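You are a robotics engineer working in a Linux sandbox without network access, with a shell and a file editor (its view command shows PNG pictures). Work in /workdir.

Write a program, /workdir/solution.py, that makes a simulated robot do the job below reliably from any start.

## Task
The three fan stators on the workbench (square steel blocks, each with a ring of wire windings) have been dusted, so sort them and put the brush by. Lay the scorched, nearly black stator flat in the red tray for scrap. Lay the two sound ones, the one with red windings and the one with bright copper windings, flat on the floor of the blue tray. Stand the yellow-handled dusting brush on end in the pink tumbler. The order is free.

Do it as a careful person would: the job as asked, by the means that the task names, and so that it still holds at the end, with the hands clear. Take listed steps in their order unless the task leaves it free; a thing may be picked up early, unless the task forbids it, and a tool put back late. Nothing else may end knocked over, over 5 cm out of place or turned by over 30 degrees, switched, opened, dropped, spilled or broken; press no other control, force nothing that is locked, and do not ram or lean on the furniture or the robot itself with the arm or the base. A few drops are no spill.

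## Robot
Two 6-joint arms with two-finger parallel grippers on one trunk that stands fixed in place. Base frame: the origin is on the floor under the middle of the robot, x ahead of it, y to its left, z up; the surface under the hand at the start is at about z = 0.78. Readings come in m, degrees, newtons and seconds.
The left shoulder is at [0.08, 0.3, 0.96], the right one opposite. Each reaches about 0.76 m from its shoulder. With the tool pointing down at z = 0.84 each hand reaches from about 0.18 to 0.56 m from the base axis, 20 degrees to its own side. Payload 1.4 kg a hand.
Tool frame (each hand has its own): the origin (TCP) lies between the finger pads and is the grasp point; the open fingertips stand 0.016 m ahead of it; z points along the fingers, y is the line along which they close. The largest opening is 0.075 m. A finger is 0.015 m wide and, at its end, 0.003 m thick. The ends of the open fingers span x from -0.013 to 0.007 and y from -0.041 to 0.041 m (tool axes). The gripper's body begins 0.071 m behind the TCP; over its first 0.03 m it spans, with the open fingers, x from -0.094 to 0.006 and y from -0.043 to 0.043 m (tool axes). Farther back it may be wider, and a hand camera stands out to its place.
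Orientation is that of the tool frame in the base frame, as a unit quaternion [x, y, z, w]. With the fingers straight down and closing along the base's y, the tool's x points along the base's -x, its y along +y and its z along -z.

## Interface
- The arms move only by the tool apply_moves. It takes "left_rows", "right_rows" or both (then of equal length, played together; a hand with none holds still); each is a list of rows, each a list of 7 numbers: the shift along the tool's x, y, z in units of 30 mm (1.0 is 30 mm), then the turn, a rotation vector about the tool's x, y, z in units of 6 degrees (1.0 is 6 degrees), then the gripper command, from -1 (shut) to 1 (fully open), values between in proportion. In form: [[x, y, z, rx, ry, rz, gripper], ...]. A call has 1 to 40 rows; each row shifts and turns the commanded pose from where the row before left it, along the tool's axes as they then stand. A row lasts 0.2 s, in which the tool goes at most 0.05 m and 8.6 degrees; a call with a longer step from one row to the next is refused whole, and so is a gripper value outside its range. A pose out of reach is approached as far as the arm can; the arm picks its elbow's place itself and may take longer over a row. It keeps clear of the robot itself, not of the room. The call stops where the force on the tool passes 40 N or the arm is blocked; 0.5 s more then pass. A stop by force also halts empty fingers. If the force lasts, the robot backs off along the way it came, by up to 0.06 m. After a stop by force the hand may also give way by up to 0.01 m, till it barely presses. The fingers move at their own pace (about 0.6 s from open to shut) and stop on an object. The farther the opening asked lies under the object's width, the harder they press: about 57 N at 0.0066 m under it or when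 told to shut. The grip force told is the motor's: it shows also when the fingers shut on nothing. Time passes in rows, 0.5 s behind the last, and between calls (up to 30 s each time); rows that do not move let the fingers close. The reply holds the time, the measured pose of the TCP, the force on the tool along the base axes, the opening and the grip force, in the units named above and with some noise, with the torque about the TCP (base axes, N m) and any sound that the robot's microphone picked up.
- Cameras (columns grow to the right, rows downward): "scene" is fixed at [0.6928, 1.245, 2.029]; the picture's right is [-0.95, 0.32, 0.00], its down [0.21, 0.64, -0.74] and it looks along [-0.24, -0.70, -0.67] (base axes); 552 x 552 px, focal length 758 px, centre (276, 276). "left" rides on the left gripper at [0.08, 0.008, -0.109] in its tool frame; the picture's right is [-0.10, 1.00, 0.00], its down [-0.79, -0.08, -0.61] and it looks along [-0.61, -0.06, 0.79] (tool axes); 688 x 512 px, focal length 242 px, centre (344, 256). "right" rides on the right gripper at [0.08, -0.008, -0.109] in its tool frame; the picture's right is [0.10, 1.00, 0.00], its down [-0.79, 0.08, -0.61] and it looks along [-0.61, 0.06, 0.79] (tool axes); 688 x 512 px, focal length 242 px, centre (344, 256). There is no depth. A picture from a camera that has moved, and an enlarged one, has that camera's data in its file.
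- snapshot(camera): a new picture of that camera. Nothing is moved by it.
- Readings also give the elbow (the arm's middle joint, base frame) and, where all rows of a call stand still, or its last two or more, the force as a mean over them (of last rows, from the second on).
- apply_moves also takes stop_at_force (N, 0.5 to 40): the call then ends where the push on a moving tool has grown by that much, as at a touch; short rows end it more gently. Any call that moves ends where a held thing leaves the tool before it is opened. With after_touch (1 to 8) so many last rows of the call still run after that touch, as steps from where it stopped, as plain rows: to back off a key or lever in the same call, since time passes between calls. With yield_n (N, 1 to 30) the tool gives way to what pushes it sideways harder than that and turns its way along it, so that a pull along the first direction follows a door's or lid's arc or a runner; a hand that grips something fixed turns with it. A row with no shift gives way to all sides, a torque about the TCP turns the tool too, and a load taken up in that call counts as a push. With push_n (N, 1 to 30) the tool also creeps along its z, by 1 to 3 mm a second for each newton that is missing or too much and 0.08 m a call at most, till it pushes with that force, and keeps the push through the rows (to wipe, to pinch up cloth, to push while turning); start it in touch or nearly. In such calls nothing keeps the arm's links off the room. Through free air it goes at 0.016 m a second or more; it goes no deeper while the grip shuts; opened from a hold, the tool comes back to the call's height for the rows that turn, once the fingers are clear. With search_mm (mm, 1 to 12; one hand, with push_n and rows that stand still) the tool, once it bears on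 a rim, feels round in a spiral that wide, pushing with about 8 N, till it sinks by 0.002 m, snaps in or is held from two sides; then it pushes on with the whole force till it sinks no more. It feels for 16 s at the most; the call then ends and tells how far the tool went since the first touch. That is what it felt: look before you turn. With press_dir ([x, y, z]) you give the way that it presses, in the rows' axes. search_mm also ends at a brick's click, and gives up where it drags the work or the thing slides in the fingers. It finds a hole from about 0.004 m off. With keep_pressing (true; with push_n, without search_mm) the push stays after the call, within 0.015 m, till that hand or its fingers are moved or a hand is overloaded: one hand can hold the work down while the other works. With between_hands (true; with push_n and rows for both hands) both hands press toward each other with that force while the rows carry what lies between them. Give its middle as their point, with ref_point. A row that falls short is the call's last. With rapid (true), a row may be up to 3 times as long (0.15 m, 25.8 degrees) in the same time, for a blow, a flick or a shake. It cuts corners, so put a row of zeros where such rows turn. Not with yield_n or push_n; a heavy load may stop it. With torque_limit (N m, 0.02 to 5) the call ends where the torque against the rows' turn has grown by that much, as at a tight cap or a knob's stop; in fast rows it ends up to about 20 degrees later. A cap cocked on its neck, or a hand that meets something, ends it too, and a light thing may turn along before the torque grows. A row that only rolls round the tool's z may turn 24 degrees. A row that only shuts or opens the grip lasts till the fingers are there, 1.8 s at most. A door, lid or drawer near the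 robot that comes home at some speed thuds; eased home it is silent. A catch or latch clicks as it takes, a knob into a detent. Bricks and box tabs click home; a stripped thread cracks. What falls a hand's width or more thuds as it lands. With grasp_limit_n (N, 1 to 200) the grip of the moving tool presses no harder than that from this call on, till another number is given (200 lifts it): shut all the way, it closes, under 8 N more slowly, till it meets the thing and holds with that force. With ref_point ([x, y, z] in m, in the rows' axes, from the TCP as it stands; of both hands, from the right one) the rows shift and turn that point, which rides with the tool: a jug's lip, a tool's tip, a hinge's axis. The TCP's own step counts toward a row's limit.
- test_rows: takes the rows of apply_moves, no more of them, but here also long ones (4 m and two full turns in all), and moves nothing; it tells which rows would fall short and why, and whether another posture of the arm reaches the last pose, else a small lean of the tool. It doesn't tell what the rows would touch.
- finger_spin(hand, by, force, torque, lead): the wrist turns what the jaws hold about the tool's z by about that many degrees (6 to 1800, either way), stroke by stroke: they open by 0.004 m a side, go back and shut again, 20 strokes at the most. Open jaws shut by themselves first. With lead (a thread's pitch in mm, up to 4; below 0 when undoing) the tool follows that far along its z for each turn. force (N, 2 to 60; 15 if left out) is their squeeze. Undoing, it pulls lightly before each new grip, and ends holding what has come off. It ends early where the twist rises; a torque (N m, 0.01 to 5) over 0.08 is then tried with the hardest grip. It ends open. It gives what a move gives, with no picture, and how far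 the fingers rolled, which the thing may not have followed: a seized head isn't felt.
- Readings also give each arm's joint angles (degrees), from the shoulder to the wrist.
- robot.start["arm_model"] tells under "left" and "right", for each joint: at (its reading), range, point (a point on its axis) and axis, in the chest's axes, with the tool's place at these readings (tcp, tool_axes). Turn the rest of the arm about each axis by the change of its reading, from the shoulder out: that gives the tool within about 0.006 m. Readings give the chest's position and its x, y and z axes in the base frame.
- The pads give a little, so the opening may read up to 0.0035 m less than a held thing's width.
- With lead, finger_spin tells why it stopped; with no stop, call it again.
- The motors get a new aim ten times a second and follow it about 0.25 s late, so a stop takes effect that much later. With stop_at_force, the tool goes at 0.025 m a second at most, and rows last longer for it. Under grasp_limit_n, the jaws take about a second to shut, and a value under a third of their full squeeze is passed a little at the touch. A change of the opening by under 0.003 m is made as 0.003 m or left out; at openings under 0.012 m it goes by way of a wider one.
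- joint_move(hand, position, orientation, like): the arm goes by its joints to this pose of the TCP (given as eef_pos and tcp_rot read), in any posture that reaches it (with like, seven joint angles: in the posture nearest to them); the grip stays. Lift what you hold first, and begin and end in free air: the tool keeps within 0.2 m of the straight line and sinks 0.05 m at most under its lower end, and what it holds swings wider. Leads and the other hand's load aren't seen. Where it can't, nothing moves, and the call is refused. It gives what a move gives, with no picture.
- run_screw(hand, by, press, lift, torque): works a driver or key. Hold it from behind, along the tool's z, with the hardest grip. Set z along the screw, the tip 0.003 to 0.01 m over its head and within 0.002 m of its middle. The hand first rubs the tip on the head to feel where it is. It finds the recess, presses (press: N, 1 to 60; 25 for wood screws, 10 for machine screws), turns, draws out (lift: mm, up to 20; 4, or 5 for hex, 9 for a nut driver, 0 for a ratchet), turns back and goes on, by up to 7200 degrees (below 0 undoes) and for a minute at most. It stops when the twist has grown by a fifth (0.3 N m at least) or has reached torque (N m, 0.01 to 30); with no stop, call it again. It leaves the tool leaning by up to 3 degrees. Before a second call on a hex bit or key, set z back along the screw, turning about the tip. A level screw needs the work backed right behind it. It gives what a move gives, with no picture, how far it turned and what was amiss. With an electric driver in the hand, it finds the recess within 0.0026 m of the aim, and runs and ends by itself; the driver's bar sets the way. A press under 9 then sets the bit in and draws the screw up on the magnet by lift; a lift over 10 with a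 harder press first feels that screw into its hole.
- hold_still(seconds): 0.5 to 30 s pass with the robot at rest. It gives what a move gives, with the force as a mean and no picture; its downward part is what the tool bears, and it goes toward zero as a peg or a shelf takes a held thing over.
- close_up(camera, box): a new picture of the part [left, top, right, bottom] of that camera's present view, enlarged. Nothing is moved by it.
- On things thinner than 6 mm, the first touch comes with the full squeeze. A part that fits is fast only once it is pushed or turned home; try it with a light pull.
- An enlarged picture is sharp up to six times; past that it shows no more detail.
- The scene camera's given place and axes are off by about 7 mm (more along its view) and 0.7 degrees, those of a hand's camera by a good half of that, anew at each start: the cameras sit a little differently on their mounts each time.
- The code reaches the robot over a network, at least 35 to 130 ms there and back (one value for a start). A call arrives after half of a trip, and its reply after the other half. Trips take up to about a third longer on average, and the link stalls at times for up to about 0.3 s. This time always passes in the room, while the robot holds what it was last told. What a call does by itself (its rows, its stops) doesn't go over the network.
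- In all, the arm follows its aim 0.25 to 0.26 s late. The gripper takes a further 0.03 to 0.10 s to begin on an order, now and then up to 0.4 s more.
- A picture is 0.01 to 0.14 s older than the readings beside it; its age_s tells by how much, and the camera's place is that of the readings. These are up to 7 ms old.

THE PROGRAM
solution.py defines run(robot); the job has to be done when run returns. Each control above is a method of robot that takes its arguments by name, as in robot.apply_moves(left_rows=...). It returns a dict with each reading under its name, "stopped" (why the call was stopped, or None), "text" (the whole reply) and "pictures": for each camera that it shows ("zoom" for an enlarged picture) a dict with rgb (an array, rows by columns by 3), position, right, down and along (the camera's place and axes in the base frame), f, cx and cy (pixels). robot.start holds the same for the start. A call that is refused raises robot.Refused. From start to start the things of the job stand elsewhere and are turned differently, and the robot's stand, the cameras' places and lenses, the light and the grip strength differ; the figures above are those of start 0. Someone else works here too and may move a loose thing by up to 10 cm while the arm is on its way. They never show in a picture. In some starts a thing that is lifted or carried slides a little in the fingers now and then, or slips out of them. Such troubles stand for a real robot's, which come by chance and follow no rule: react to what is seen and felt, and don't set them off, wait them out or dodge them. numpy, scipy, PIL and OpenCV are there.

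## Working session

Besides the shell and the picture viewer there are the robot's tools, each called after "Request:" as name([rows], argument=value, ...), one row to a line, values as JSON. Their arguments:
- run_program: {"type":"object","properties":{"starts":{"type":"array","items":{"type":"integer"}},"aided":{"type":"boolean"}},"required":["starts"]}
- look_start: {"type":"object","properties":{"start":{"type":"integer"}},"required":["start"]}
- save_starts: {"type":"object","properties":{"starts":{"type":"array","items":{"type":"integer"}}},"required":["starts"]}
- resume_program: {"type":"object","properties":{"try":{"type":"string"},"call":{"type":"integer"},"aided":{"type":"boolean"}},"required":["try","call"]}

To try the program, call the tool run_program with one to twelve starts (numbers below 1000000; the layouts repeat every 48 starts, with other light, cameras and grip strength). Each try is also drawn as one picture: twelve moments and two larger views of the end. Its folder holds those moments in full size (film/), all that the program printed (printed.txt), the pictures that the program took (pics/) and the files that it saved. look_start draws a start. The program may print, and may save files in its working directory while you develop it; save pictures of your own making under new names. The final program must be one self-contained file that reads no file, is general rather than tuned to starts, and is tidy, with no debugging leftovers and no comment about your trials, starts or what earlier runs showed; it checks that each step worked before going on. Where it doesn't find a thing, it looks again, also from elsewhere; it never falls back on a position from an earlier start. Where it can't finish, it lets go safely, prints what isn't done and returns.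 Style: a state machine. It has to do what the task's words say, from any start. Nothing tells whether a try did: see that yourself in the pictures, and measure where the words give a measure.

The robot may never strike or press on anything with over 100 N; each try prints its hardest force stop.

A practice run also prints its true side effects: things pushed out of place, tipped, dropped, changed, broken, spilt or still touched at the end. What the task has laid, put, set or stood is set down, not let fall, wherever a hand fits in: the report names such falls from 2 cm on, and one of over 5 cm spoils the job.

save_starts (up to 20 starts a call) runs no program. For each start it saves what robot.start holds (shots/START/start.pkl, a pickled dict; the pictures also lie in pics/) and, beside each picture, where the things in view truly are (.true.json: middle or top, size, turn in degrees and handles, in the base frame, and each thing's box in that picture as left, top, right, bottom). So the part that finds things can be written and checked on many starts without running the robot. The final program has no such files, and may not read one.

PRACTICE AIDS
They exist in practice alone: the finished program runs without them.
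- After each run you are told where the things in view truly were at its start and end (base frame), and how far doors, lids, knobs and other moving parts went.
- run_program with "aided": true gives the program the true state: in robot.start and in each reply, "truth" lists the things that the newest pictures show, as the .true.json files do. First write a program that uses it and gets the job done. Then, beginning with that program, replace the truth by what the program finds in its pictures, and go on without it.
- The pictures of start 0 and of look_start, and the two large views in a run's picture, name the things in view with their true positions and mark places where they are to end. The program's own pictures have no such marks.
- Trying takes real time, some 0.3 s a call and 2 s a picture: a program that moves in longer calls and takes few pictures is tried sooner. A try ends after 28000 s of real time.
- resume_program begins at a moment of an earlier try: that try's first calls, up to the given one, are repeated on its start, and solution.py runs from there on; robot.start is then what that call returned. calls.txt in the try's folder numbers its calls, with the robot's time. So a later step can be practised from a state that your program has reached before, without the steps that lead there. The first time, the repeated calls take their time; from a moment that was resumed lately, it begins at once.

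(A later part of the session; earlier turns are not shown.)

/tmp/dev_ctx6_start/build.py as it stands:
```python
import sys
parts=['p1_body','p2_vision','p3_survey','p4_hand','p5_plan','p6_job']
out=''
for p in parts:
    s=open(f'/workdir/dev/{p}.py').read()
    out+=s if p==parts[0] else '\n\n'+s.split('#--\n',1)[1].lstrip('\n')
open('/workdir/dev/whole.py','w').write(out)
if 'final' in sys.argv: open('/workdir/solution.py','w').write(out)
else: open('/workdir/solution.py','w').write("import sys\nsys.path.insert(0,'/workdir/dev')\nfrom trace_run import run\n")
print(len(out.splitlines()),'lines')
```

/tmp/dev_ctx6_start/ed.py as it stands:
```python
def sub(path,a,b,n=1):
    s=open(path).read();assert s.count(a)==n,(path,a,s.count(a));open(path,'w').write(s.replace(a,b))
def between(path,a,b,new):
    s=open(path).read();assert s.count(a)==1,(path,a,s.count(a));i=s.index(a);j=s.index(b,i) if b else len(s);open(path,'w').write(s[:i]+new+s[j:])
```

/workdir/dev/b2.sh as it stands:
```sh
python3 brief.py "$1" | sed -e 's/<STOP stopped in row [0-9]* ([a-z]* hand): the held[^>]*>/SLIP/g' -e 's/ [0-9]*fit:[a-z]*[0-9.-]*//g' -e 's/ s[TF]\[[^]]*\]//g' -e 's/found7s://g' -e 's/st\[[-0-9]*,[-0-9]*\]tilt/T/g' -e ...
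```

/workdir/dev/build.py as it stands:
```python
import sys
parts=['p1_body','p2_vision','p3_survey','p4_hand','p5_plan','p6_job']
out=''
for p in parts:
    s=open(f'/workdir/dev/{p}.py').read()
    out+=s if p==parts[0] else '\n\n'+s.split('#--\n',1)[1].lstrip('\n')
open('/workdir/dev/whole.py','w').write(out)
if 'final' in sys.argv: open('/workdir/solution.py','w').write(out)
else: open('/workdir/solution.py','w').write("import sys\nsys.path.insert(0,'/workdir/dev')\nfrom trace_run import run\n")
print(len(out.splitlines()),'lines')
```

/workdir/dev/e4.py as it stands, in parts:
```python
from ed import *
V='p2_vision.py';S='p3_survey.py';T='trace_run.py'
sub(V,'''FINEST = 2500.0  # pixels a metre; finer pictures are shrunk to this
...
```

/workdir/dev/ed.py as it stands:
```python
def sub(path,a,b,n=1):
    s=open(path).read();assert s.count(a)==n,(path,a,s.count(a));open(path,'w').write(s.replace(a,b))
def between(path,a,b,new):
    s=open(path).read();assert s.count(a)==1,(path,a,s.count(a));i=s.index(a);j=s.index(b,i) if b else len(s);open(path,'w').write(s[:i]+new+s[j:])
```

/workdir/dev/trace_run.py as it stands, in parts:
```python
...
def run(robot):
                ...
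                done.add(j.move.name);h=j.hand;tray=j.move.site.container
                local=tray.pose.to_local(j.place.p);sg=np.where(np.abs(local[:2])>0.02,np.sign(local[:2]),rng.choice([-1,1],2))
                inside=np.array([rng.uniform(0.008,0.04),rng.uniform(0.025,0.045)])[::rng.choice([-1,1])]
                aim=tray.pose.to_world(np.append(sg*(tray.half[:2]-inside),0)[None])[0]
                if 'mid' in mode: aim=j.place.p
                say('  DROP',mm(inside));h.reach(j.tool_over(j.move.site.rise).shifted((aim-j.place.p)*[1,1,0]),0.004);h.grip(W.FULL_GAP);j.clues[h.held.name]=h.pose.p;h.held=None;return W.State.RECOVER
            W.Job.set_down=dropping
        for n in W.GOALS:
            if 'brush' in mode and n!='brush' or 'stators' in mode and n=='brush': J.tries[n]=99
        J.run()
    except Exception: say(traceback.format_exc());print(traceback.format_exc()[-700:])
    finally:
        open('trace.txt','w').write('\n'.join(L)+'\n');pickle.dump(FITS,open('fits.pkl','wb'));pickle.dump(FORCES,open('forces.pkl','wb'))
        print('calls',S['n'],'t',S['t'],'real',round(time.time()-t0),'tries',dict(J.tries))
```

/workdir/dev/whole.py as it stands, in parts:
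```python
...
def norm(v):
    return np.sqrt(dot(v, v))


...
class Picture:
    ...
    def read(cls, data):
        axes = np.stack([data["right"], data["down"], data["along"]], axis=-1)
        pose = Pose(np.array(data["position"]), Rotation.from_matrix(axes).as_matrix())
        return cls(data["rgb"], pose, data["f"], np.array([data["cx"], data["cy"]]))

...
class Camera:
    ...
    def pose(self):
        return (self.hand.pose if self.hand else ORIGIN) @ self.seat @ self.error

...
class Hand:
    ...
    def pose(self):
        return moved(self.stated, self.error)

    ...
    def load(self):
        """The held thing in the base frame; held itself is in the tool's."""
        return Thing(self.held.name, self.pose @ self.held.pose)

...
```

```bash
cd /workdir/dev; sh b2.sh '042*'; cat > t62.py <<'E'
import pickle,sys,glob,numpy as np
for d in sorted(glob.glob('/workdir/runs/'+sys.argv[1])):
    print(d[-8:]);F=pickle.load(open(d+'/fits.pkl','rb'))
    L=open(d+'/trace.txt').read().split('\n')
    name=None
    for l in L:
        w=l.split()
        if len(w)>3 and w[2]=='move': name=w[3]+' stator'
        if len(w)>2 and w[2]=='DROP':
            n=int(w[0]);tr=[f for f in F if f['name']==name and f['truth'] and f['n']>n+3 and f['state']=='survey']
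            a,b=tr[0]['truth'],[f for f in F if f['name']==name and f['truth']][-1]['truth']
            print(' ',name,w[3],'fell at',a['centre'],'tilt',a['tilt'],'end',b['centre'],'dist',round(1e3*np.linalg.norm(np.subtract(a['centre'],b['centre'])[:2])))
E
python3 t62.py '042*'
```

```text
== 042_start288

13 scorched l 0.5 0  to red | g621 33REC
45 red r 0.8 0  to blue | g6 70REC
80 copper r 0.7 25  to blue | g622 104REC
114 red r 3.8 20 [-7,0,25] DRAG [-21,21] | g t-14/-23
140 red r 3.0 0  to blue | g598 t2/-6 REL[0,-2,1]
176 scorched l 4.6 20 [-7,0,28] DRAG [-26,15] | g t-19/-30
203 scorched l 3.9 20  to red | g619 t-4/-6 REL[1,0,1]
238 copper r 5.3 20 [-7,0,30] DRAG [15,-26] | g t-19/-30
262 copper r 3.0 -5  to blue | g619 t0/-6 REL[0,-4,1]
== 042_start289

13 scorched l 0.5 0  to red | g619 35REC 47scoT90
47 red r 1.0 20  to blue | g598 64SLIP 64REC 77scoT90
77 red r 2.0 25  to blue | g598 102REC 114scoT90
114 copper r 1.6 40  to blue | g619 143REC 157scoT90,copT29
157 copper r 4.4 -9 [-7,0,30] DRAG [23,39] | g t-10/-22 188scoT49,copT90
188 copper r 3.9 60 [16,0,4]  | g621 t-3/-6 REL[4,1,3] 230scoT90
230 copper r 0.2 0  to blue | g621 t-1/-6 REL[3,-4,1] 273scoT90
273 red r 4.9 20 [-4,-6,25] DRAG [-26,-15] | g t-21/-34 302scoT90
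302 red r 3.8 5  to blue | g598 t-1/-7 REL[2,-4,1] 344scoT54
344 scorched l 16.5 14 [-16,0,4]  to red | 347sightF:scorched 347REC 359scoT53
359 scorched l 16.3 14  | 362sightF:scorched 362REC 374scoT90
374 scorched l 6.7 0 [0,0,16] TIP [26,-48] | g 399scoT90
399 scorched l 5.2 15 [-4,-2,15] TIP [29,-47] | g
423 scorched l 4.8 20 [-4,-6,28] DRAG [12,43] | g t-16/-25
453 scorched l 7.2 10  to red | g619 t-1/-6 REL[1,-1,1]
== 042_start293

13 scorched l 0.5 0  to red | g619 38REC
49 red r 1.1 20  to blue | g598 73REC
83 copper r 1.2 45  to blue | g624 110REC
120 scorched l 3.1 25 [-16,0,4]  to red | g619 t-2/-6 REL[2,2,1]
158 copper r 3.4 20 [-4,-6,30] DRAG [26,-15] | g t-21/-36
183 copper r 2.7 20  to blue | g621 t5/-12 REL[0,-9,2]
224 red r 6.4 20 [-7,0,25] DRAG [-15,26] | g t-17/-30
248 red r 4.4 5  to blue | g598 t-4/-6 REL[1,-1,0]
== 042_start294

13 scorched l 1.1 30  to red | 17sightF:scorched 17REC
28 red r 1.3 25  to blue | g6 49REC
59 copper r 0.9 35  to blue | g621 83REC
93 scorched l 1.4 25  to red | g619 110SLIP 110REC
120 scorched l 2.2 5  to red | g619 143REC
153 red r 3.7 20 [-7,0,25] DRAG [15,-26] | g t-21/-34
183 red r 2.9 10  to blue | g598 t-2/-6 REL[-4,1,1]
218 scorched l 4.5 20 [-4,-6,28] DRAG [32,-32] | g t-22/-41
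244 copper r 4.7 20 [-6,-4,30] DRAG [-21,21] | g t-22/-40
270 copper r 2.7 15  to blue | g619 t-4/-6 REL[-4,4,2]
307 scorched l 4.9 20 [-5,-5,28] DRAG [32,-32] | g t-20/-35
332 scorched l 5.8 30  to red | g621 t2/-6 REL[0,2,2]
start288
  scorched stator [36,23] fell at [0.419, 0.29, 0.805] tilt 180 end [0.38, 0.313, 0.805] dist 45
  red stator [33,37] fell at [0.393, -0.303, 0.802] tilt 0 end [0.374, -0.276, 0.802] dist 33
  copper stator [35,43] fell at [0.274, -0.248, 0.806] tilt 0 end [0.293, -0.281, 0.806] dist 38
start289
  scorched stator [36,12] fell at [0.336, 0.291, 0.814] tilt 90 end [0.388, 0.254, 0.805] dist 64
  red stator [43,31] fell at [0.375, -0.182, 0.802] tilt 0 end [0.343, -0.208, 0.802] dist 41
  copper stator [19,45] fell at [0.334, -0.313, 0.817] tilt 30 end [0.356, -0.287, 0.806] dist 34
start293
  scorched stator [36,23] fell at [0.444, 0.285, 0.805] tilt 180 end [0.421, 0.296, 0.805] dist 25
  red stator [33,37] fell at [0.494, -0.351, 0.802] tilt 0 end [0.484, -0.32, 0.802] dist 33
  copper stator [35,43] fell at [0.369, -0.305, 0.806] tilt 0 end [0.402, -0.334, 0.806] dist 44
start294
  red stator [36,23] fell at [0.394, -0.198, 0.802] tilt 0 end [0.409, -0.223, 0.802] dist 29
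  copper stator [33,37] fell at [0.394, -0.319, 0.806] tilt 0 end [0.371, -0.29, 0.806] dist 37
  scorched stator [35,43] fell at [0.454, 0.208, 0.805] tilt 0 end [0.505, 0.16, 0.805] dist 70
```

```bash
cd /workdir/runs; grep -n "STOP.*held thing" */trace.txt | grep -v "^039\|^04[0-2]" | cut -d: -f1,2 | while IFS=: read f n; do st=$(head -$n $f | grep -E "^ *[0-9]+ +[0-9.]+ [A-Z_]+$" | tail -1 | awk '{print $1,$3}'); mv=$(head -$n $f | grep " move " | tail -1 | awk '{print $4}'); echo "$f $st $mv"; done | tail -40
```

```text
012_start140/trace.txt 180 GRASP copper
021_start101/trace.txt 150 GRASP brush
021_start105/trace.txt 74 CARRY copper
024_start108/trace.txt 147 LIFT brush
024_start116/trace.txt 31 CARRY red
024_start118/trace.txt 27 LIFT red
024_start120/trace.txt 25 CARRY scorched
025_start134/trace.txt 27 LIFT scorched
025_start181/trace.txt 181 LIFT copper
025_start188/trace.txt 72 LIFT red
025_start188/trace.txt 97 LIFT red
025_start188/trace.txt 240 CARRY copper
027_start134/trace.txt 219 LIFT brush
027_start248/trace.txt 146 LIFT copper
028_start254/trace.txt 64 LIFT copper
028_start254/trace.txt 120 CARRY red
028_start254/trace.txt 143 LIFT brush
028_start258/trace.txt 84 LIFT red
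028_start259/trace.txt 42 CARRY red
034_start2035/trace.txt 107 LIFT copper
035_start265/trace.txt 62 LIFT scorched
035_start269/trace.txt 26 LIFT scorched
035_start298/trace.txt 69 CARRY red
037_start265/trace.txt 247 CARRY brush
037_start275/trace.txt 81 LIFT red
037_start276/trace.txt 157 LIFT copper
037_start346/trace.txt 60 CARRY red
037_start346/trace.txt 171 CARRY copper
038_start265/trace.txt 35 CARRY scorched
038_start286/trace.txt 165 SET_DOWN copper
038_start346/trace.txt 58 LIFT red
```

```bash
cd /workdir; awk '$1>=28 && $1<=37' runs/038_start265/trace.txt | cut -c1-150; echo; awk '$1>=160 && $1<=180' runs/038_start286/trace.txt | cut -c1-150; cat > solution.py <<'E'
import sys
sys.path.insert(0,'/workdir/dev')
import ed
def run(robot):
    robot.hold_still(seconds=2.0)
E
```

```text
 28  36.8   fit scorched stator 0.71 d [1,-12,4]
 28  36.8   sight scorched stator True err [0,11,-4][1,1,1]
 31  39.1   fit scorched stator 0.67 d [-1,-1,1]
 31  39.1   sight scorched stator True err [1,12,-5][1,1,2]
 31  39.1   settle True [-1,-1,1][0,0,-1] trim [-1,1,-6][1,0,-1]
 31  39.1 GRASP
 33  42.8   gap 0.0619
 33  42.8 LIFT
 35  45.8 CARRY
 36  45.8   fit scorched stator 0.63 d [-1,-1,1]
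 36  45.8   fit scorched stator 0.63 d [-1,-1,1]
 36  45.8   fit scorched stator 0.63 d [1,2,-1]
 36  45.8   fit scorched stator 0.63 d [1,2,-1]
 36  45.8   load True [0,0,0][0,0,0] gap 0.0619 tr [0,4,0]
 37  49.8   STOP stopped in row 12 (left hand): the held thing left the tool; the commanded pose is now the measured 
 37  49.8 RECOVER

160 188.3 AIM
162 189.2   fit copper stator 0.49 d [-1,0,-1]
162 189.2   fit copper stator 0.50 d [2,-1,-2]
162 189.2   fit copper stator 0.57 d [4,0,-19]
162 189.2   fit copper stator 0.52 d [12,-1,-22]
162 189.2   load True [0,0,0][0,0,0] gap 0.0619 tr [4,-5,8]
163 189.2   fit copper stator 0.68 d [0,6,-1]
163 189.2   sight_brush True err [0,8,-1][0,0,0] vs truth [4,3,7]
165 191.5 SET_DOWN
166 193.9   STOP stopped in row 6 (left hand): the held thing left the tool; the commanded pose is now the measured o
166 193.9 RECOVER
167 195.8 SURVEY
180 202.4   found scene tumtu[-1,-1] redtr[1,-2] blutr[-1,0] scost[0,-2] redst[0,1] copst[0,0] brubr[1,-1]tilt74
180 202.4 SEARCH
180 202.4 CHOOSE
180 202.4   move copper stator right cost 1.6 lean 0 grip [0,0,4]  to blue tray
180 202.4 APPROACH
```

Request:
resume_program(try="038_start265", call=37, aided=true)

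```text
start 265: the program ran to its end; ended at 52 s after 1 calls; force stops 0; side effects: scorched fan stator was let fall 5 cm into its place; picture: runs/043_start265/film.png
truly, at the start (base frame, m): scorched fan stator middle [0.301, -0.039, 0.802], turned -34.0 degrees; red tray top [0.345, 0.186, 0.783], turned 15.0 degrees; red fan stator middle [0.515, -0.226, 0.799], turned 11.0 degrees; blue tray top [0.378, -0.376, 0.783], turned 87.0 degrees; copper fan stator middle [0.491, -0.109, 0.804], turned 47.0 degrees; yellow dusting brush middle [0.328, -0.11, 0.785], turned 0.0 degrees; pink tumbler middle [0.471, -0.005, 0.829], turned 70.0 degrees; blue tray middle [0.378, -0.376, 0.794], turned 87.0 degrees; red tray middle [0.345, 0.186, 0.805], turned 15.0 degrees; stator bolt middle [0.517, 0.3, 0.783], turned -130.0 degrees; fan rotor middle [0.567, 0.201, 0.796], turned -70.0 degrees; stator bolt middle [0.585, 0.333, 0.783], turned -60.0 degrees; fan regulator board middle [0.58, -0.425, 0.788], turned -86.0 degrees; fan capacitor middle [0.55, 0.49, 0.787], turned -30.0 degrees; hank of copper wire middle [0.715, -0.195, 0.786], turned -80.0 degrees; hank of burnt wire middle [0.745, -0.275, 0.786], turned -80.0 degrees
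truly, at the end (base frame, m): scorched fan stator middle [0.312, 0.201, 0.814], turned 26.0 degrees; red tray top [0.345, 0.184, 0.783], turned 15.0 degrees; blue tray top [0.378, -0.376, 0.783], turned 87.0 degrees; copper fan stator middle [0.491, -0.109, 0.804], turned 47.0 degrees; yellow dusting brush middle [0.328, -0.11, 0.785], turned 0.0 degrees; pink tumbler middle [0.471, -0.005, 0.829], turned 70.0 degrees; red tray middle [0.345, 0.184, 0.805], turned 15.0 degrees; fan rotor middle [0.567, 0.201, 0.796], turned -70.0 degrees; stator bolt middle [0.517, 0.3, 0.783], turned -130.0 degrees; stator bolt middle [0.585, 0.333, 0.783], turned -60.0 degrees; fan capacitor middle [0.55, 0.49, 0.787], turned -30.0 degrees; blue tray middle [0.378, -0.376, 0.794], turned 87.0 degrees; green lacquer brush middle [0.594, -0.791, 0.785], turned 86.0 degrees
truly, parts that move: bench scale tare button slides from 0 (shut) to 2 (open) mm: -0 at the start, -0 to -0 on the way, -0 at the end; test key slides from 0 (shut) to 2 (open) mm: -0 at the start, -0 to -0 on the way, -0 at the end
```

```bash
cd /workdir/dev; python3 - <<'E'
from ed import *
sub('trace_run.py',"            if 'brush' in mode and n!='brush' or 'stators' in mode and n=='brush': J.tries[n]=99","            if 'all' not in mode and n.split()[0] not in mode and n.split()[-1]+'s' not in mode: J.tries[n]=99")
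E
echo "scorched" > mode.txt; python3 build.py
```

```text
1942 lines
```

Request:
resume_program(try="038_start265", call=37, aided=true)

```text
start 265: the program ran to its end; ended at 257 s after 259 calls; force stops 0; side effects: scorched fan stator was let fall 5 cm into its place; picture: runs/044_start265/film.png
truly, at the start (base frame, m): scorched fan stator middle [0.301, -0.039, 0.802], turned -34.0 degrees; red tray top [0.345, 0.186, 0.783], turned 15.0 degrees; red fan stator middle [0.515, -0.226, 0.799], turned 11.0 degrees; blue tray top [0.378, -0.376, 0.783], turned 87.0 degrees; copper fan stator middle [0.491, -0.109, 0.804], turned 47.0 degrees; yellow dusting brush middle [0.328, -0.11, 0.785], turned 0.0 degrees; pink tumbler middle [0.471, -0.005, 0.829], turned 70.0 degrees; blue tray middle [0.378, -0.376, 0.794], turned 87.0 degrees; red tray middle [0.345, 0.186, 0.805], turned 15.0 degrees; stator bolt middle [0.517, 0.3, 0.783], turned -130.0 degrees; fan rotor middle [0.567, 0.201, 0.796], turned -70.0 degrees; stator bolt middle [0.585, 0.333, 0.783], turned -60.0 degrees; fan regulator board middle [0.58, -0.425, 0.788], turned -86.0 degrees; fan capacitor middle [0.55, 0.49, 0.787], turned -30.0 degrees; hank of copper wire middle [0.715, -0.195, 0.786], turned -80.0 degrees; hank of burnt wire middle [0.745, -0.275, 0.786], turned -80.0 degrees
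truly, at the end (base frame, m): scorched fan stator middle [0.312, 0.201, 0.814], turned 26.0 degrees; red tray top [0.345, 0.184, 0.783], turned 15.0 degrees; blue tray top [0.378, -0.376, 0.783], turned 87.0 degrees; copper fan stator middle [0.491, -0.109, 0.804], turned 47.0 degrees; yellow dusting brush middle [0.328, -0.11, 0.785], turned 0.0 degrees; pink tumbler middle [0.471, -0.005, 0.829], turned 70.0 degrees; blue tray middle [0.378, -0.376, 0.794], turned 87.0 degrees; green lacquer brush middle [0.594, -0.791, 0.785], turned 86.0 degrees
truly, parts that move: test key slides from 0 (shut) to 2 (open) mm: -0 at the start, -0 to -0 on the way, -0 at the end; tester power key slides from 0 (shut) to 2 (open) mm: -0 at the start, -0 to -0 on the way, -0 at the end; bench scale tare button slides from 0 (shut) to 2 (open) mm: -0 at the start, -0 to -0 on the way, -0 at the end
Not done: the scorched stator is not in the red tray; the red stator is not in the blue tray; the copper stator is not in the blue tray; the brush is not in the tumbler
calls 255 t 256.6 real 262 tries {'red stator': 99, 'copper stator': 99, 'brush': 99, 'scorched stator': 2}
```

```bash
cd /workdir/dev; grep -v " fit \|settle True" /workdir/runs/044_start265/trace.txt | cut -c1-190 | head -70
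```

```text
  0  50.9 START
  3  59.7 SURVEY
  4  59.7   cal scene 0.71
 12  59.7   found scene tumtu[-2,2] redtr[-1,2] blutr[-3,-1] copst[-3,2] brubr[-1,1]
 12  59.7 SEARCH
 14  68.6   cal left 1.04
 24  68.6   found left tumtu[-1,-2] redtr[47,17] blutr[-1,54] copst[-7,10] scost[190,-452] brubr[5,-18]
 27  82.6   cal right 1.05
 44  82.6   found right tumtu[-18,-3] blutr[1,-1] copst[-7,9] redst[24,8] brubr[9,15]
 45  96.7 CHOOSE
 45  96.7   move scorched stator right cost 3.0 lean 35 grip [-16,0,4]  to red tray
 45  96.7 APPROACH
 48 102.3   sight scorched stator False err [0,0,0][0,0,0]
 48 102.3 RECOVER
 49 104.3 SURVEY
 86 108.6   found scene tumtu[-2,2] redtr[-1,2] blutr[-3,0] copst[-2,2] brubr[-1,1]
101 127.5   found scene redtr[-1,2] blutr[-3,1] redst[-1,1] copst[-3,2]
101 127.5 SEARCH
110 136.0   found right tumtu[-19,6] redtr[-5,30] blutr[-4,22] redst[1,14] copst[-15,11] brubr[1,21]
111 142.3 CHOOSE
111 142.3   move scorched stator right cost 4.4 lean 30 grip [0,0,4]  to red tray
111 142.3 APPROACH
114 147.6   sight scorched stator False err [0,0,0][0,0,0]
114 147.6 RECOVER
115 149.8 SURVEY
130 153.0   found scene redtr[0,2] blutr[-3,2] redst[-1,1] copst[-2,2]
170 160.4   found scene tumtu[-2,2] redtr[-1,2] blutr[-4,-1] copst[-2,2] brubr[-1,1]
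170 160.4 SEARCH
182 180.0   found right tumtu[-10,1] blutr[20,9] redst[2,10] copst[-2,4]
195 193.5   found right tumtu[-10,1] blutr[33,8] redst[-6,5] copst[-2,4]
223 207.5   found left tumtu[-1,-1] redtr[48,17] blutr[-2,52] copst[-3,6] redst[4,-14] brubr[1,-3]
232 229.3   found right tumtu[-17,-2] blutr[12,-1] redst[21,9] copst[-9,8] brubr[7,6]
243 239.3   found left tumtu[-5,2] redtr[-1,2] redst[-193,422]tilt58
247 249.2   found right 
254 253.3   found left 
255 256.6 CHOOSE
```

View /workdir/runs/044_start265/film.png

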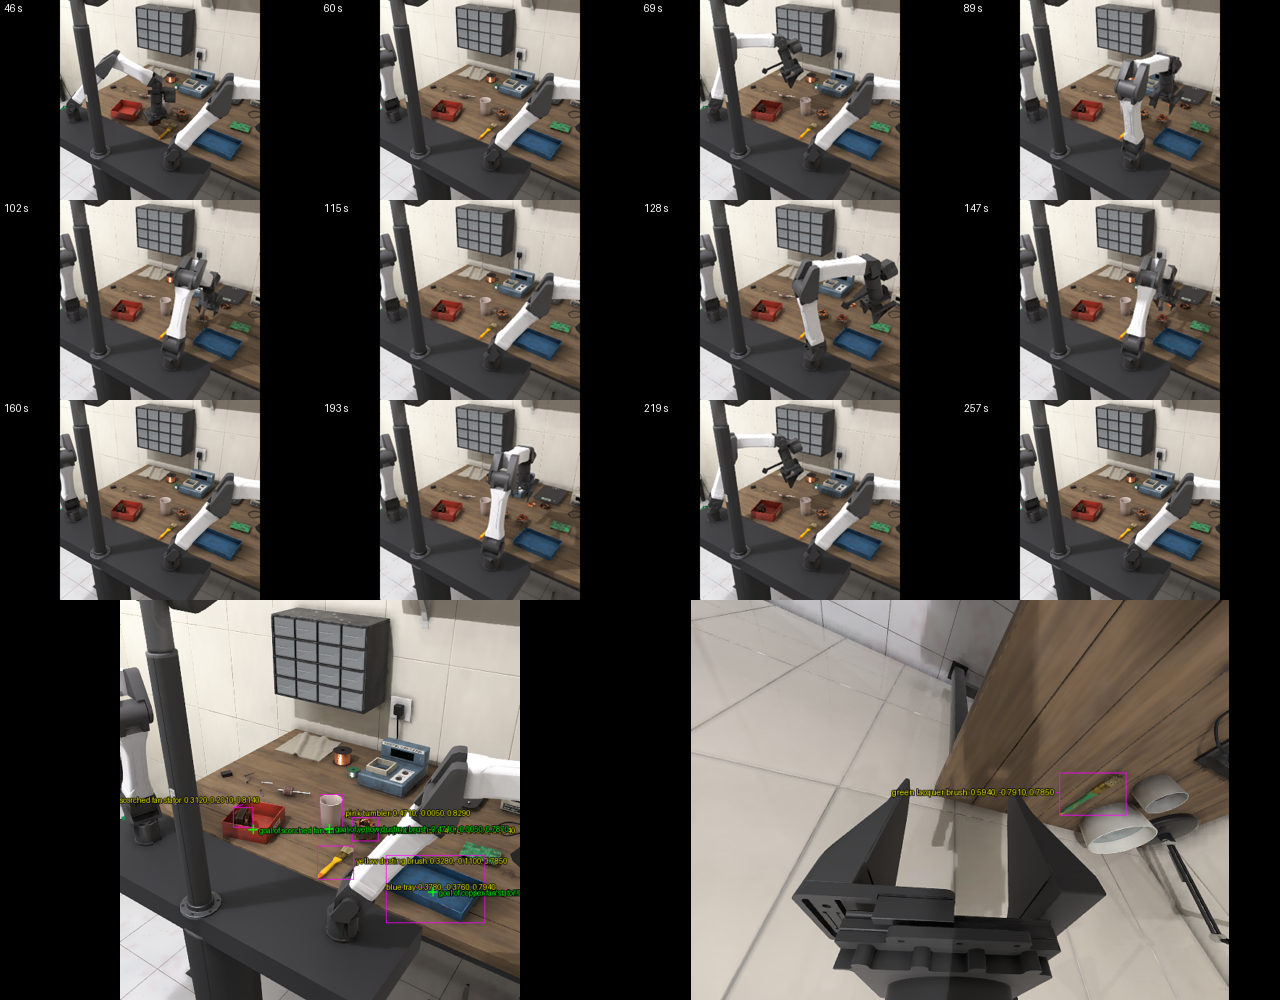

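```bash
cd /workdir/dev; cat p3_survey.py
```

```text
from p2_vision import *
#--

# ---------------------------------------------------------------- cameras

# The least match with which a thing counts as seen.
SEEN = {"stator": 0.42, "brush": 0.45, "tumbler": 0.4, "tray": 0.38}
SURE = 0.55
SEEN_IN_HAND = {"stator": 0.3, "brush": 0.45}

ROLLING_RANGE = 0.35  # how far a stator may lie from where it was missed

# Glow and hue of each stator's windings, and how much these vary.
WINDING_COLOURS = {"scorched stator": (0.1, 0.11), "red stator": (0.85, 0.24),
                   "copper stator": (0.75, 0.08)}
WINDING_SPREAD = np.array([0.2, 0.06])

# Distances from a stator's known place, and how much they speak against its name, for each camera.
STAYING = {"scene": ([0.02, 0.04], [-25, 0]), "hand": ([0.035, 0.07, 0.15], [-25, 0, 15])}


class Camera:
    """A camera on a hand, or the scene camera that watches both, with its stated place put right."""

    def __init__(self, robot, name, hand=None, watched=()):
        self.robot, self.name, self.hand, self.watched = robot, name, hand, watched
        self.whole = Picture.read(robot.start["pictures"][name])
        self.seat = hand.stated.inverse() @ self.whole.pose if hand else self.whole.pose
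        self.cast = colour_cast(self.whole)
        self.error, self.trust = ORIGIN, 0.0

    @property
    def pose(self):
        return (self.hand.pose if self.hand else ORIGIN) @ self.seat @ self.error

    def snapshot(self, box=None):
        if box:
            reply = self.robot.close_up(camera=self.name, box=box)
        else:
            reply = self.robot.snapshot(camera=self.name)
        picture = Picture.read(reply["pictures"]["zoom" if box else self.name])
        return replace(picture, rgb=(picture.rgb.astype(np.float32) + 8) / self.cast - 8)

    def put_right(self, picture):
        belief = self.hand.pose @ self.hand.stated.inverse() if self.hand else ORIGIN
        return replace(picture, pose=belief @ picture.pose @ self.error)

    def calibrate(self):
        """Find the camera's true seat from the empty fingers or the trunk, until that is sure."""
        if self.trust > (0.9 if self.hand else 0.4):
            return
        picture = self.snapshot()
        if self.hand:
            marks = finger_marks(self.hand.stated, self.hand.gap)
            error, match = mount_error(picture, marks, 0.004, 0.3)
        else:
            error, match = mount_error(picture, plate_marks(picture.pose.p), 0.007, 0.5)
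        if match > max(self.trust, 0.3):
            self.error, self.trust = error, match

    def overview(self):
        picture = self.put_right(self.snapshot())
        return View(picture, 1.25 * (picture.pose.p[2] - BENCH))

    def view(self, thing, margin, others=()):
        """An enlarged view of a thing and a margin round it; None if that is out of the picture."""
        whole = replace(self.whole, pose=self.pose)
        radius = norm(thing.half[:2]) + margin
        outline = [circle(12, radius, z) for z in (-radius / 2, radius / 2)]
        pixels = whole.project(thing.pose.p + np.concatenate(outline))
        low = np.clip(pixels.min(axis=0), 0, whole.size).astype(int)
        high = np.clip(pixels.max(axis=0), 0, whole.size).astype(int)
        if (high - low).min() < 12:
            return None
        small = (high - low).max() < 0.75 * whole.size.max()
        picture = self.snapshot([*low.tolist(), *high.tolist()] if small else None)
        if self.hand:
            balls = carried(self.hand.pose, self.hand.arm.hand_balls(self.hand.gap)[:-3])
        else:
            balls = np.concatenate([hand.balls() for hand in self.watched])
        solids = [trunk_distance] + [other.distance for other in others
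                                     if norm(other.pose.p - thing.pose.p) < 0.25]
        return View(self.put_right(picture), norm(thing.pose.p - whole.pose.p), solids, balls)


def levelled(thing, pivot):
    """The thing turned about a pivot till the one of its axes that is most upright is quite so."""
    axis = thing.pose.R[:, np.abs(thing.pose.R[2]).argmax()]
    if abs(axis[2]) < 0.98:
        return thing
    righting = turn(np.cross(axis * np.sign(axis[2]), UP))
    return Thing(thing.name, Pose(pivot + righting @ (thing.pose.p - pivot), righting @ thing.pose.R))


class Survey:
    """What one camera makes out of the job's things from where it is."""

    def __init__(self, camera, known, clues):
        self.camera, self.known, self.clues = camera, known, clues
        self.overview = camera.overview()
        self.found = {}
        self.stators = []  # each with its view, not yet named
        for name in ("tumbler", "red tray", "blue tray"):
            self.keep(*self.best_lying(name))
        self.find_stators()
        self.find_brush()

    def keep(self, thing, match):
        if thing and match > SEEN[thing.kind]:
            self.found[thing.name] = thing

    def others(self, name):
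        """The things that may hide this one."""
        things = [*self.found.values(), *(stator for stator, _ in self.stators)]
        return [thing for thing in things if thing.name != name]

    def view(self, name, spot, margin):
        """An enlarged view of a spot; a hand's camera isn't trusted far off or at its picture's rim."""
        local = self.overview.picture.pose.to_local(spot)
        if self.camera.hand and (norm(local) > 0.5 or norm(local[:2]) > local[2]):
            return None
        return self.camera.view(Thing(name, Pose(spot, np.eye(3))), margin, self.others(name))

    def floor(self, name, spot):
        return floor_at(spot, self.others(name)) if name in GOALS else BENCH

    def fit_resting(self, view, name, spot, turns, reach, tilt=0.0):
        """The best fit of a thing that rests on the bench or in a tray, in one of some turns."""
        ray, hand = spot - view.eye, self.camera.hand
        middle = Thing(name, Pose(spot, np.eye(3))).resting(BENCH, ray if "tray" not in name else UP)
        guesses = [Thing(name, Pose(middle.pose.p, R)).resting(self.floor(name, spot), ray) for R in turns]
        doubt = Doubt(reach, 1.0, 0.008 if hand or tilt else 0.0, max(tilt, 4.0 * bool(hand)), 90.0)
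        return fit(view, guesses, doubt)

    def grounded(self, thing):
        """A fitted thing set level and on its floor; that takes out much of the camera's error."""
        hand = self.camera.hand
        thing = levelled(thing, hand.pose.p if hand else thing.pose.p)
        return thing.resting(self.floor(thing.name, thing.pose.p), thing.pose.p - self.overview.eye)

    def best_lying(self, name):
        """The best fit of a container or the lying brush; a container that has stayed counts for more."""
        reach = 0.09 if "tray" in name else 0.06
        span = {"tumbler": 1, "red tray": 90, "blue tray": 180, "brush": 360}[name]
        last = [self.known[name].pose.p] if name in self.known and name not in GOALS else []
        best = None, 0.0
        for spot in last + spots(self.overview, name, 3):
            view = self.view(name, spot, reach * 0.6)
            if view:
                thing, match = self.fit_resting(view, name, spot, about(2, np.arange(0, span, 15.0)), reach)
                match += 0.1 * any(norm(thing.pose.p - place) < 0.01 for place in last)
                best = max(best, (self.grounded(thing), match), key=lambda result: result[1])
            if best[1] >= 0.7:
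                break
        return best

    def stator_trials(self, last):
        """Places to try for a stator, and whether for one that leans or stands on edge there.

        First come their last places and where wire shows, then round the places where one is lost.
        """
        wire = spots(self.overview, STATORS[0], 12, self.found.get("red tray"))
        for tipped in (False, True):
            yield from ((spot, tipped) for spot in last + wire)
        for place in [place for place in last if self.is_free(place, 0.05)]:
            for step in circle(6, 0.055):
                yield from ((place + step, False), (place + step, True))

    def is_free(self, place, room):
        return all(norm(place - stator.pose.p) > room for stator, _ in self.stators)

    def find_stators(self):
        spin, tilt = grid(np.arange(0, 360, 20.0), [30.0, 60.0, 90.0])
        lying, leaning = about(2, np.arange(0, 90, 15.0)), about(2, spin) @ about(0, tilt)
        last = [self.known[name].pose.p if name in self.known else self.clues[name]
                for name in STATORS if name in self.known or name in self.clues]
        last, unsure = [np.append(place[:2], BENCH + 0.025) for place in last], []
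        for spot, tipped in self.stator_trials(last):
            if len(self.stators) == len(STATORS):
                break
            view = self.is_free(spot, 0.045) and self.view(STATORS[0], spot, 0.035)
            if not view:
                continue
            fits = [self.fit_resting(view, name, spot, leaning if tipped else lying, 0.036, 12.0 * tipped)
                    for name in ("red stator", "copper stator")]
            stator, match = max(fits, key=lambda result: result[1])
            match -= 0.06 * tipped
            if match > SURE and self.is_free(stator.pose.p, 0.04):
                self.stators.append((stator, view))
            elif match > SEEN["stator"] and any(norm(spot - place) < ROLLING_RANGE for place in last):
                unsure.append((match, stator, view))
        for _, stator, view in sorted(unsure, key=lambda result: -result[0]):
            if len(self.stators) < len(STATORS) and self.is_free(stator.pose.p, 0.04):
                self.stators.append((stator, view))
        self.name_stators()

    def name_stators(self):
        """Tell them apart by their windings' colours and by where they were before."""
        costs = np.zeros((len(self.stators), len(STATORS)))
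        for i, (stator, view) in enumerate(self.stators):
            colour = winding_colour(view, stator)
            for j, name in enumerate(STATORS):
                costs[i, j] = norm((colour - WINDING_COLOURS[name]) / WINDING_SPREAD) ** 2
                if name in self.known:
                    gone = norm(self.known[name].pose.p - self.grounded(stator).pose.p)
                    costs[i, j] += np.interp(gone, *STAYING["hand" if self.camera.hand else "scene"])
        for i, j in zip(*linear_sum_assignment(costs)):
            stator, view = self.stators[i]
            pose, tilt = levelled(stator, stator.pose.p).pose, 0.0 if stator.is_flat else 4.0
            stator, _ = self.fit_resting(view, STATORS[j], pose.p, pose.R[None], 0.012, tilt)
            self.found[STATORS[j]] = self.grounded(stator)

    def find_brush(self):
        """Unless it plainly lies on the bench, a stood or lost brush may be in the tumbler."""
        tumbler = self.found.get("tumbler", self.known.get("tumbler"))
        lying, match = self.best_lying("brush")
        self.keep(lying, match)
        if "brush" in self.known:
            doubtful = abs(self.known["brush"].pose.R[2, 0]) > 0.8
        else:
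            doubtful = "brush" in self.clues
        if tumbler and doubtful and match < 0.7:
            self.keep(*self.brush_in(tumbler))

    def brush_in(self, tumbler):
        """Often seen end on, a standing brush is judged by how much of its colour shows."""
        view = self.camera.view(Thing("brush", tumbler.pose.shifted(0.06 * UP)), 0.0, [tumbler])
        if view is None:
            return None, 0.0
        x, y = np.meshgrid(*[np.arange(-0.06, 0.061, 0.002)] * 2)
        over = tumbler.pose.p + np.stack([x, y, 0 * x + 0.075], axis=-1)
        area = view.sample("straw", view.picture.project(over), 1.0).sum() * 0.002 ** 2
        way, lean, spin, end = grid(np.arange(0, 360, 60.0), [16.0], [0.0, 60.0, 120.0], [-90.0, 90.0])
        turns = about(2, way) @ about(1, lean) @ about(2, spin) @ about(1, end)
        guesses = [Thing("brush", Pose(tumbler.pose.p + 0.036 * R[:, 0] * np.sign(R[2, 0]), R))
                   for R in turns]
        brush, _ = fit(view, guesses, Doubt(0.012, 0.008, 0.004, 8.0, 45.0))
        return brush if tumbler.holds(brush) else guesses[0], area / (4 * np.prod(brush.half[1:]))
```

Request:
run_program(starts=[265], aided=true)

```text
start 265: the program ran to its end; ended at 77 s after 72 calls; force stops 0; side effects: none; picture: runs/045_start265/film.png
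truly, at the start (base frame, m): scorched fan stator middle [0.301, -0.039, 0.802], turned -34.0 degrees; red tray top [0.345, 0.186, 0.783], turned 15.0 degrees; red fan stator middle [0.515, -0.226, 0.799], turned 11.0 degrees; blue tray top [0.378, -0.376, 0.783], turned 87.0 degrees; copper fan stator middle [0.491, -0.109, 0.804], turned 47.0 degrees; yellow dusting brush middle [0.328, -0.11, 0.785], turned 0.0 degrees; pink tumbler middle [0.471, -0.005, 0.829], turned 70.0 degrees; blue tray middle [0.378, -0.376, 0.794], turned 87.0 degrees; red tray middle [0.345, 0.186, 0.805], turned 15.0 degrees; stator bolt middle [0.517, 0.3, 0.783], turned -130.0 degrees; fan rotor middle [0.567, 0.201, 0.796], turned -70.0 degrees; stator bolt middle [0.585, 0.333, 0.783], turned -60.0 degrees; fan regulator board middle [0.58, -0.425, 0.788], turned -86.0 degrees; fan capacitor middle [0.55, 0.49, 0.787], turned -30.0 degrees; hank of copper wire middle [0.715, -0.195, 0.786], turned -80.0 degrees; hank of burnt wire middle [0.745, -0.275, 0.786], turned -80.0 degrees
truly, at the end (base frame, m): scorched fan stator middle [0.348, 0.19, 0.805], turned 15.0 degrees; red tray top [0.345, 0.186, 0.783], turned 15.0 degrees; blue tray top [0.378, -0.376, 0.783], turned 87.0 degrees; copper fan stator middle [0.491, -0.109, 0.804], turned 47.0 degrees; yellow dusting brush middle [0.328, -0.11, 0.785], turned 0.0 degrees; pink tumbler middle [0.471, -0.005, 0.829], turned 70.0 degrees; blue tray middle [0.378, -0.376, 0.794], turned 87.0 degrees; green lacquer brush middle [0.594, -0.791, 0.785], turned 86.0 degrees
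truly, parts that move: bench scale tare button slides from 0 (shut) to 2 (open) mm: -0 at the start, -0 to -0 on the way, -0 at the end; test key slides from 0 (shut) to 2 (open) mm: -0 at the start, -0 to -0 on the way, -0 at the end
Not done: the red stator is not in the blue tray; the copper stator is not in the blue tray; the brush is not in the tumbler
calls 72 t 67.9 real 63 tries {'red stator': 99, 'copper stator': 99, 'brush': 99, 'scorched stator': 1}
```

```bash
cd /workdir/dev; sh b2.sh '045*'
```

```text
== 045_start265
 12found6s: 23found7l:redtr[56,27],blutr[-3,50],brubr[10,-17]
24 scorched l 0.5 0  to red | g619 t2/-6 REL[3,0,1] 72found6s:
```

```bash
cd /workdir/dev; python3 - <<'E'
from ed import *
sub('trace_run.py',"        J.run()\n","        if 'clue' in mode: J.clues[mode[0]+' stator']=J.hands[0].pose.p\n        J.run()\n")
E
echo "scorched clue" > mode.txt
```

```text
(no output)
```

Request:
resume_program(try="038_start265", call=37, aided=true)

```text
start 265: the program ran to its end; ended at 235 s after 201 calls; force stops 0; side effects: none; picture: runs/046_start265/film.png
truly, at the start (base frame, m): scorched fan stator middle [0.301, -0.039, 0.802], turned -34.0 degrees; red tray top [0.345, 0.186, 0.783], turned 15.0 degrees; red fan stator middle [0.515, -0.226, 0.799], turned 11.0 degrees; blue tray top [0.378, -0.376, 0.783], turned 87.0 degrees; copper fan stator middle [0.491, -0.109, 0.804], turned 47.0 degrees; yellow dusting brush middle [0.328, -0.11, 0.785], turned 0.0 degrees; pink tumbler middle [0.471, -0.005, 0.829], turned 70.0 degrees; blue tray middle [0.378, -0.376, 0.794], turned 87.0 degrees; red tray middle [0.345, 0.186, 0.805], turned 15.0 degrees; stator bolt middle [0.517, 0.3, 0.783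], turned -130.0 degrees; fan rotor middle [0.567, 0.201, 0.796], turned -70.0 degrees; stator bolt middle [0.585, 0.333, 0.783], turned -60.0 degrees; fan regulator board middle [0.58, -0.425, 0.788], turned -86.0 degrees; fan capacitor middle [0.55, 0.49, 0.787], turned -30.0 degrees; hank of copper wire middle [0.715, -0.195, 0.786], turned -80.0 degrees; hank of burnt wire middle [0.745, -0.275, 0.786], turned -80.0 degrees
truly, at the end (base frame, m): scorched fan stator middle [0.353, 0.204, 0.805], turned -30.0 degrees; red tray top [0.355, 0.201, 0.783], turned 15.0 degrees; red fan stator middle [0.515, -0.226, 0.799], turned 11.0 degrees; blue tray top [0.378, -0.376, 0.783], turned 87.0 degrees; copper fan stator middle [0.491, -0.109, 0.804], turned 47.0 degrees; yellow dusting brush middle [0.328, -0.11, 0.785], turned 0.0 degrees; pink tumbler middle [0.471, -0.005, 0.829], turned 70.0 degrees; blue tray middle [0.378, -0.376, 0.794], turned 87.0 degrees; green lacquer brush middle [0.594, -0.791, 0.785], turned 86.0 degrees
truly, parts that move: test key slides from 0 (shut) to 2 (open) mm: -0 at the start, -0 to -0 on the way, -0 at the end
Not done: the red stator is not in the blue tray; the copper stator is not in the blue tray; the brush is not in the tumbler
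calls 197 t 226.2 real 163 tries {'red stator': 99, 'copper stator': 99, 'brush': 99, 'scorched stator': 4}
```

```bash
cd /workdir/dev; sh b2.sh '046*'
```

```text
== 046_start265
 24found6s:scoT90 34found6l:redtr[55,35],blutr[-2,47],redst[5,-10],brubr[4,-11]
35 scorched l 6.1 15 [-4,-2,15] TIP [27,-48] | g 72found6s:
72 scorched l 4.2 20 [-4,-6,28] DRAG [8,29] | g t-21/-35 112found6s:
112 scorched l 4.5 20 [-5,-5,28] DRAG [8,29] | g t-20/-34 150found6s:
150 scorched l 4.2 25  to red | g619 t1/-6 REL[4,0,0] 197found6s:
```

```bash
cd /workdir/dev; echo all > mode.txt; sed -i "s/m\.drag\b/(m.action!='GRASP')/g" t26.py t60.py; python3 build.py
```

```text
1942 lines
```

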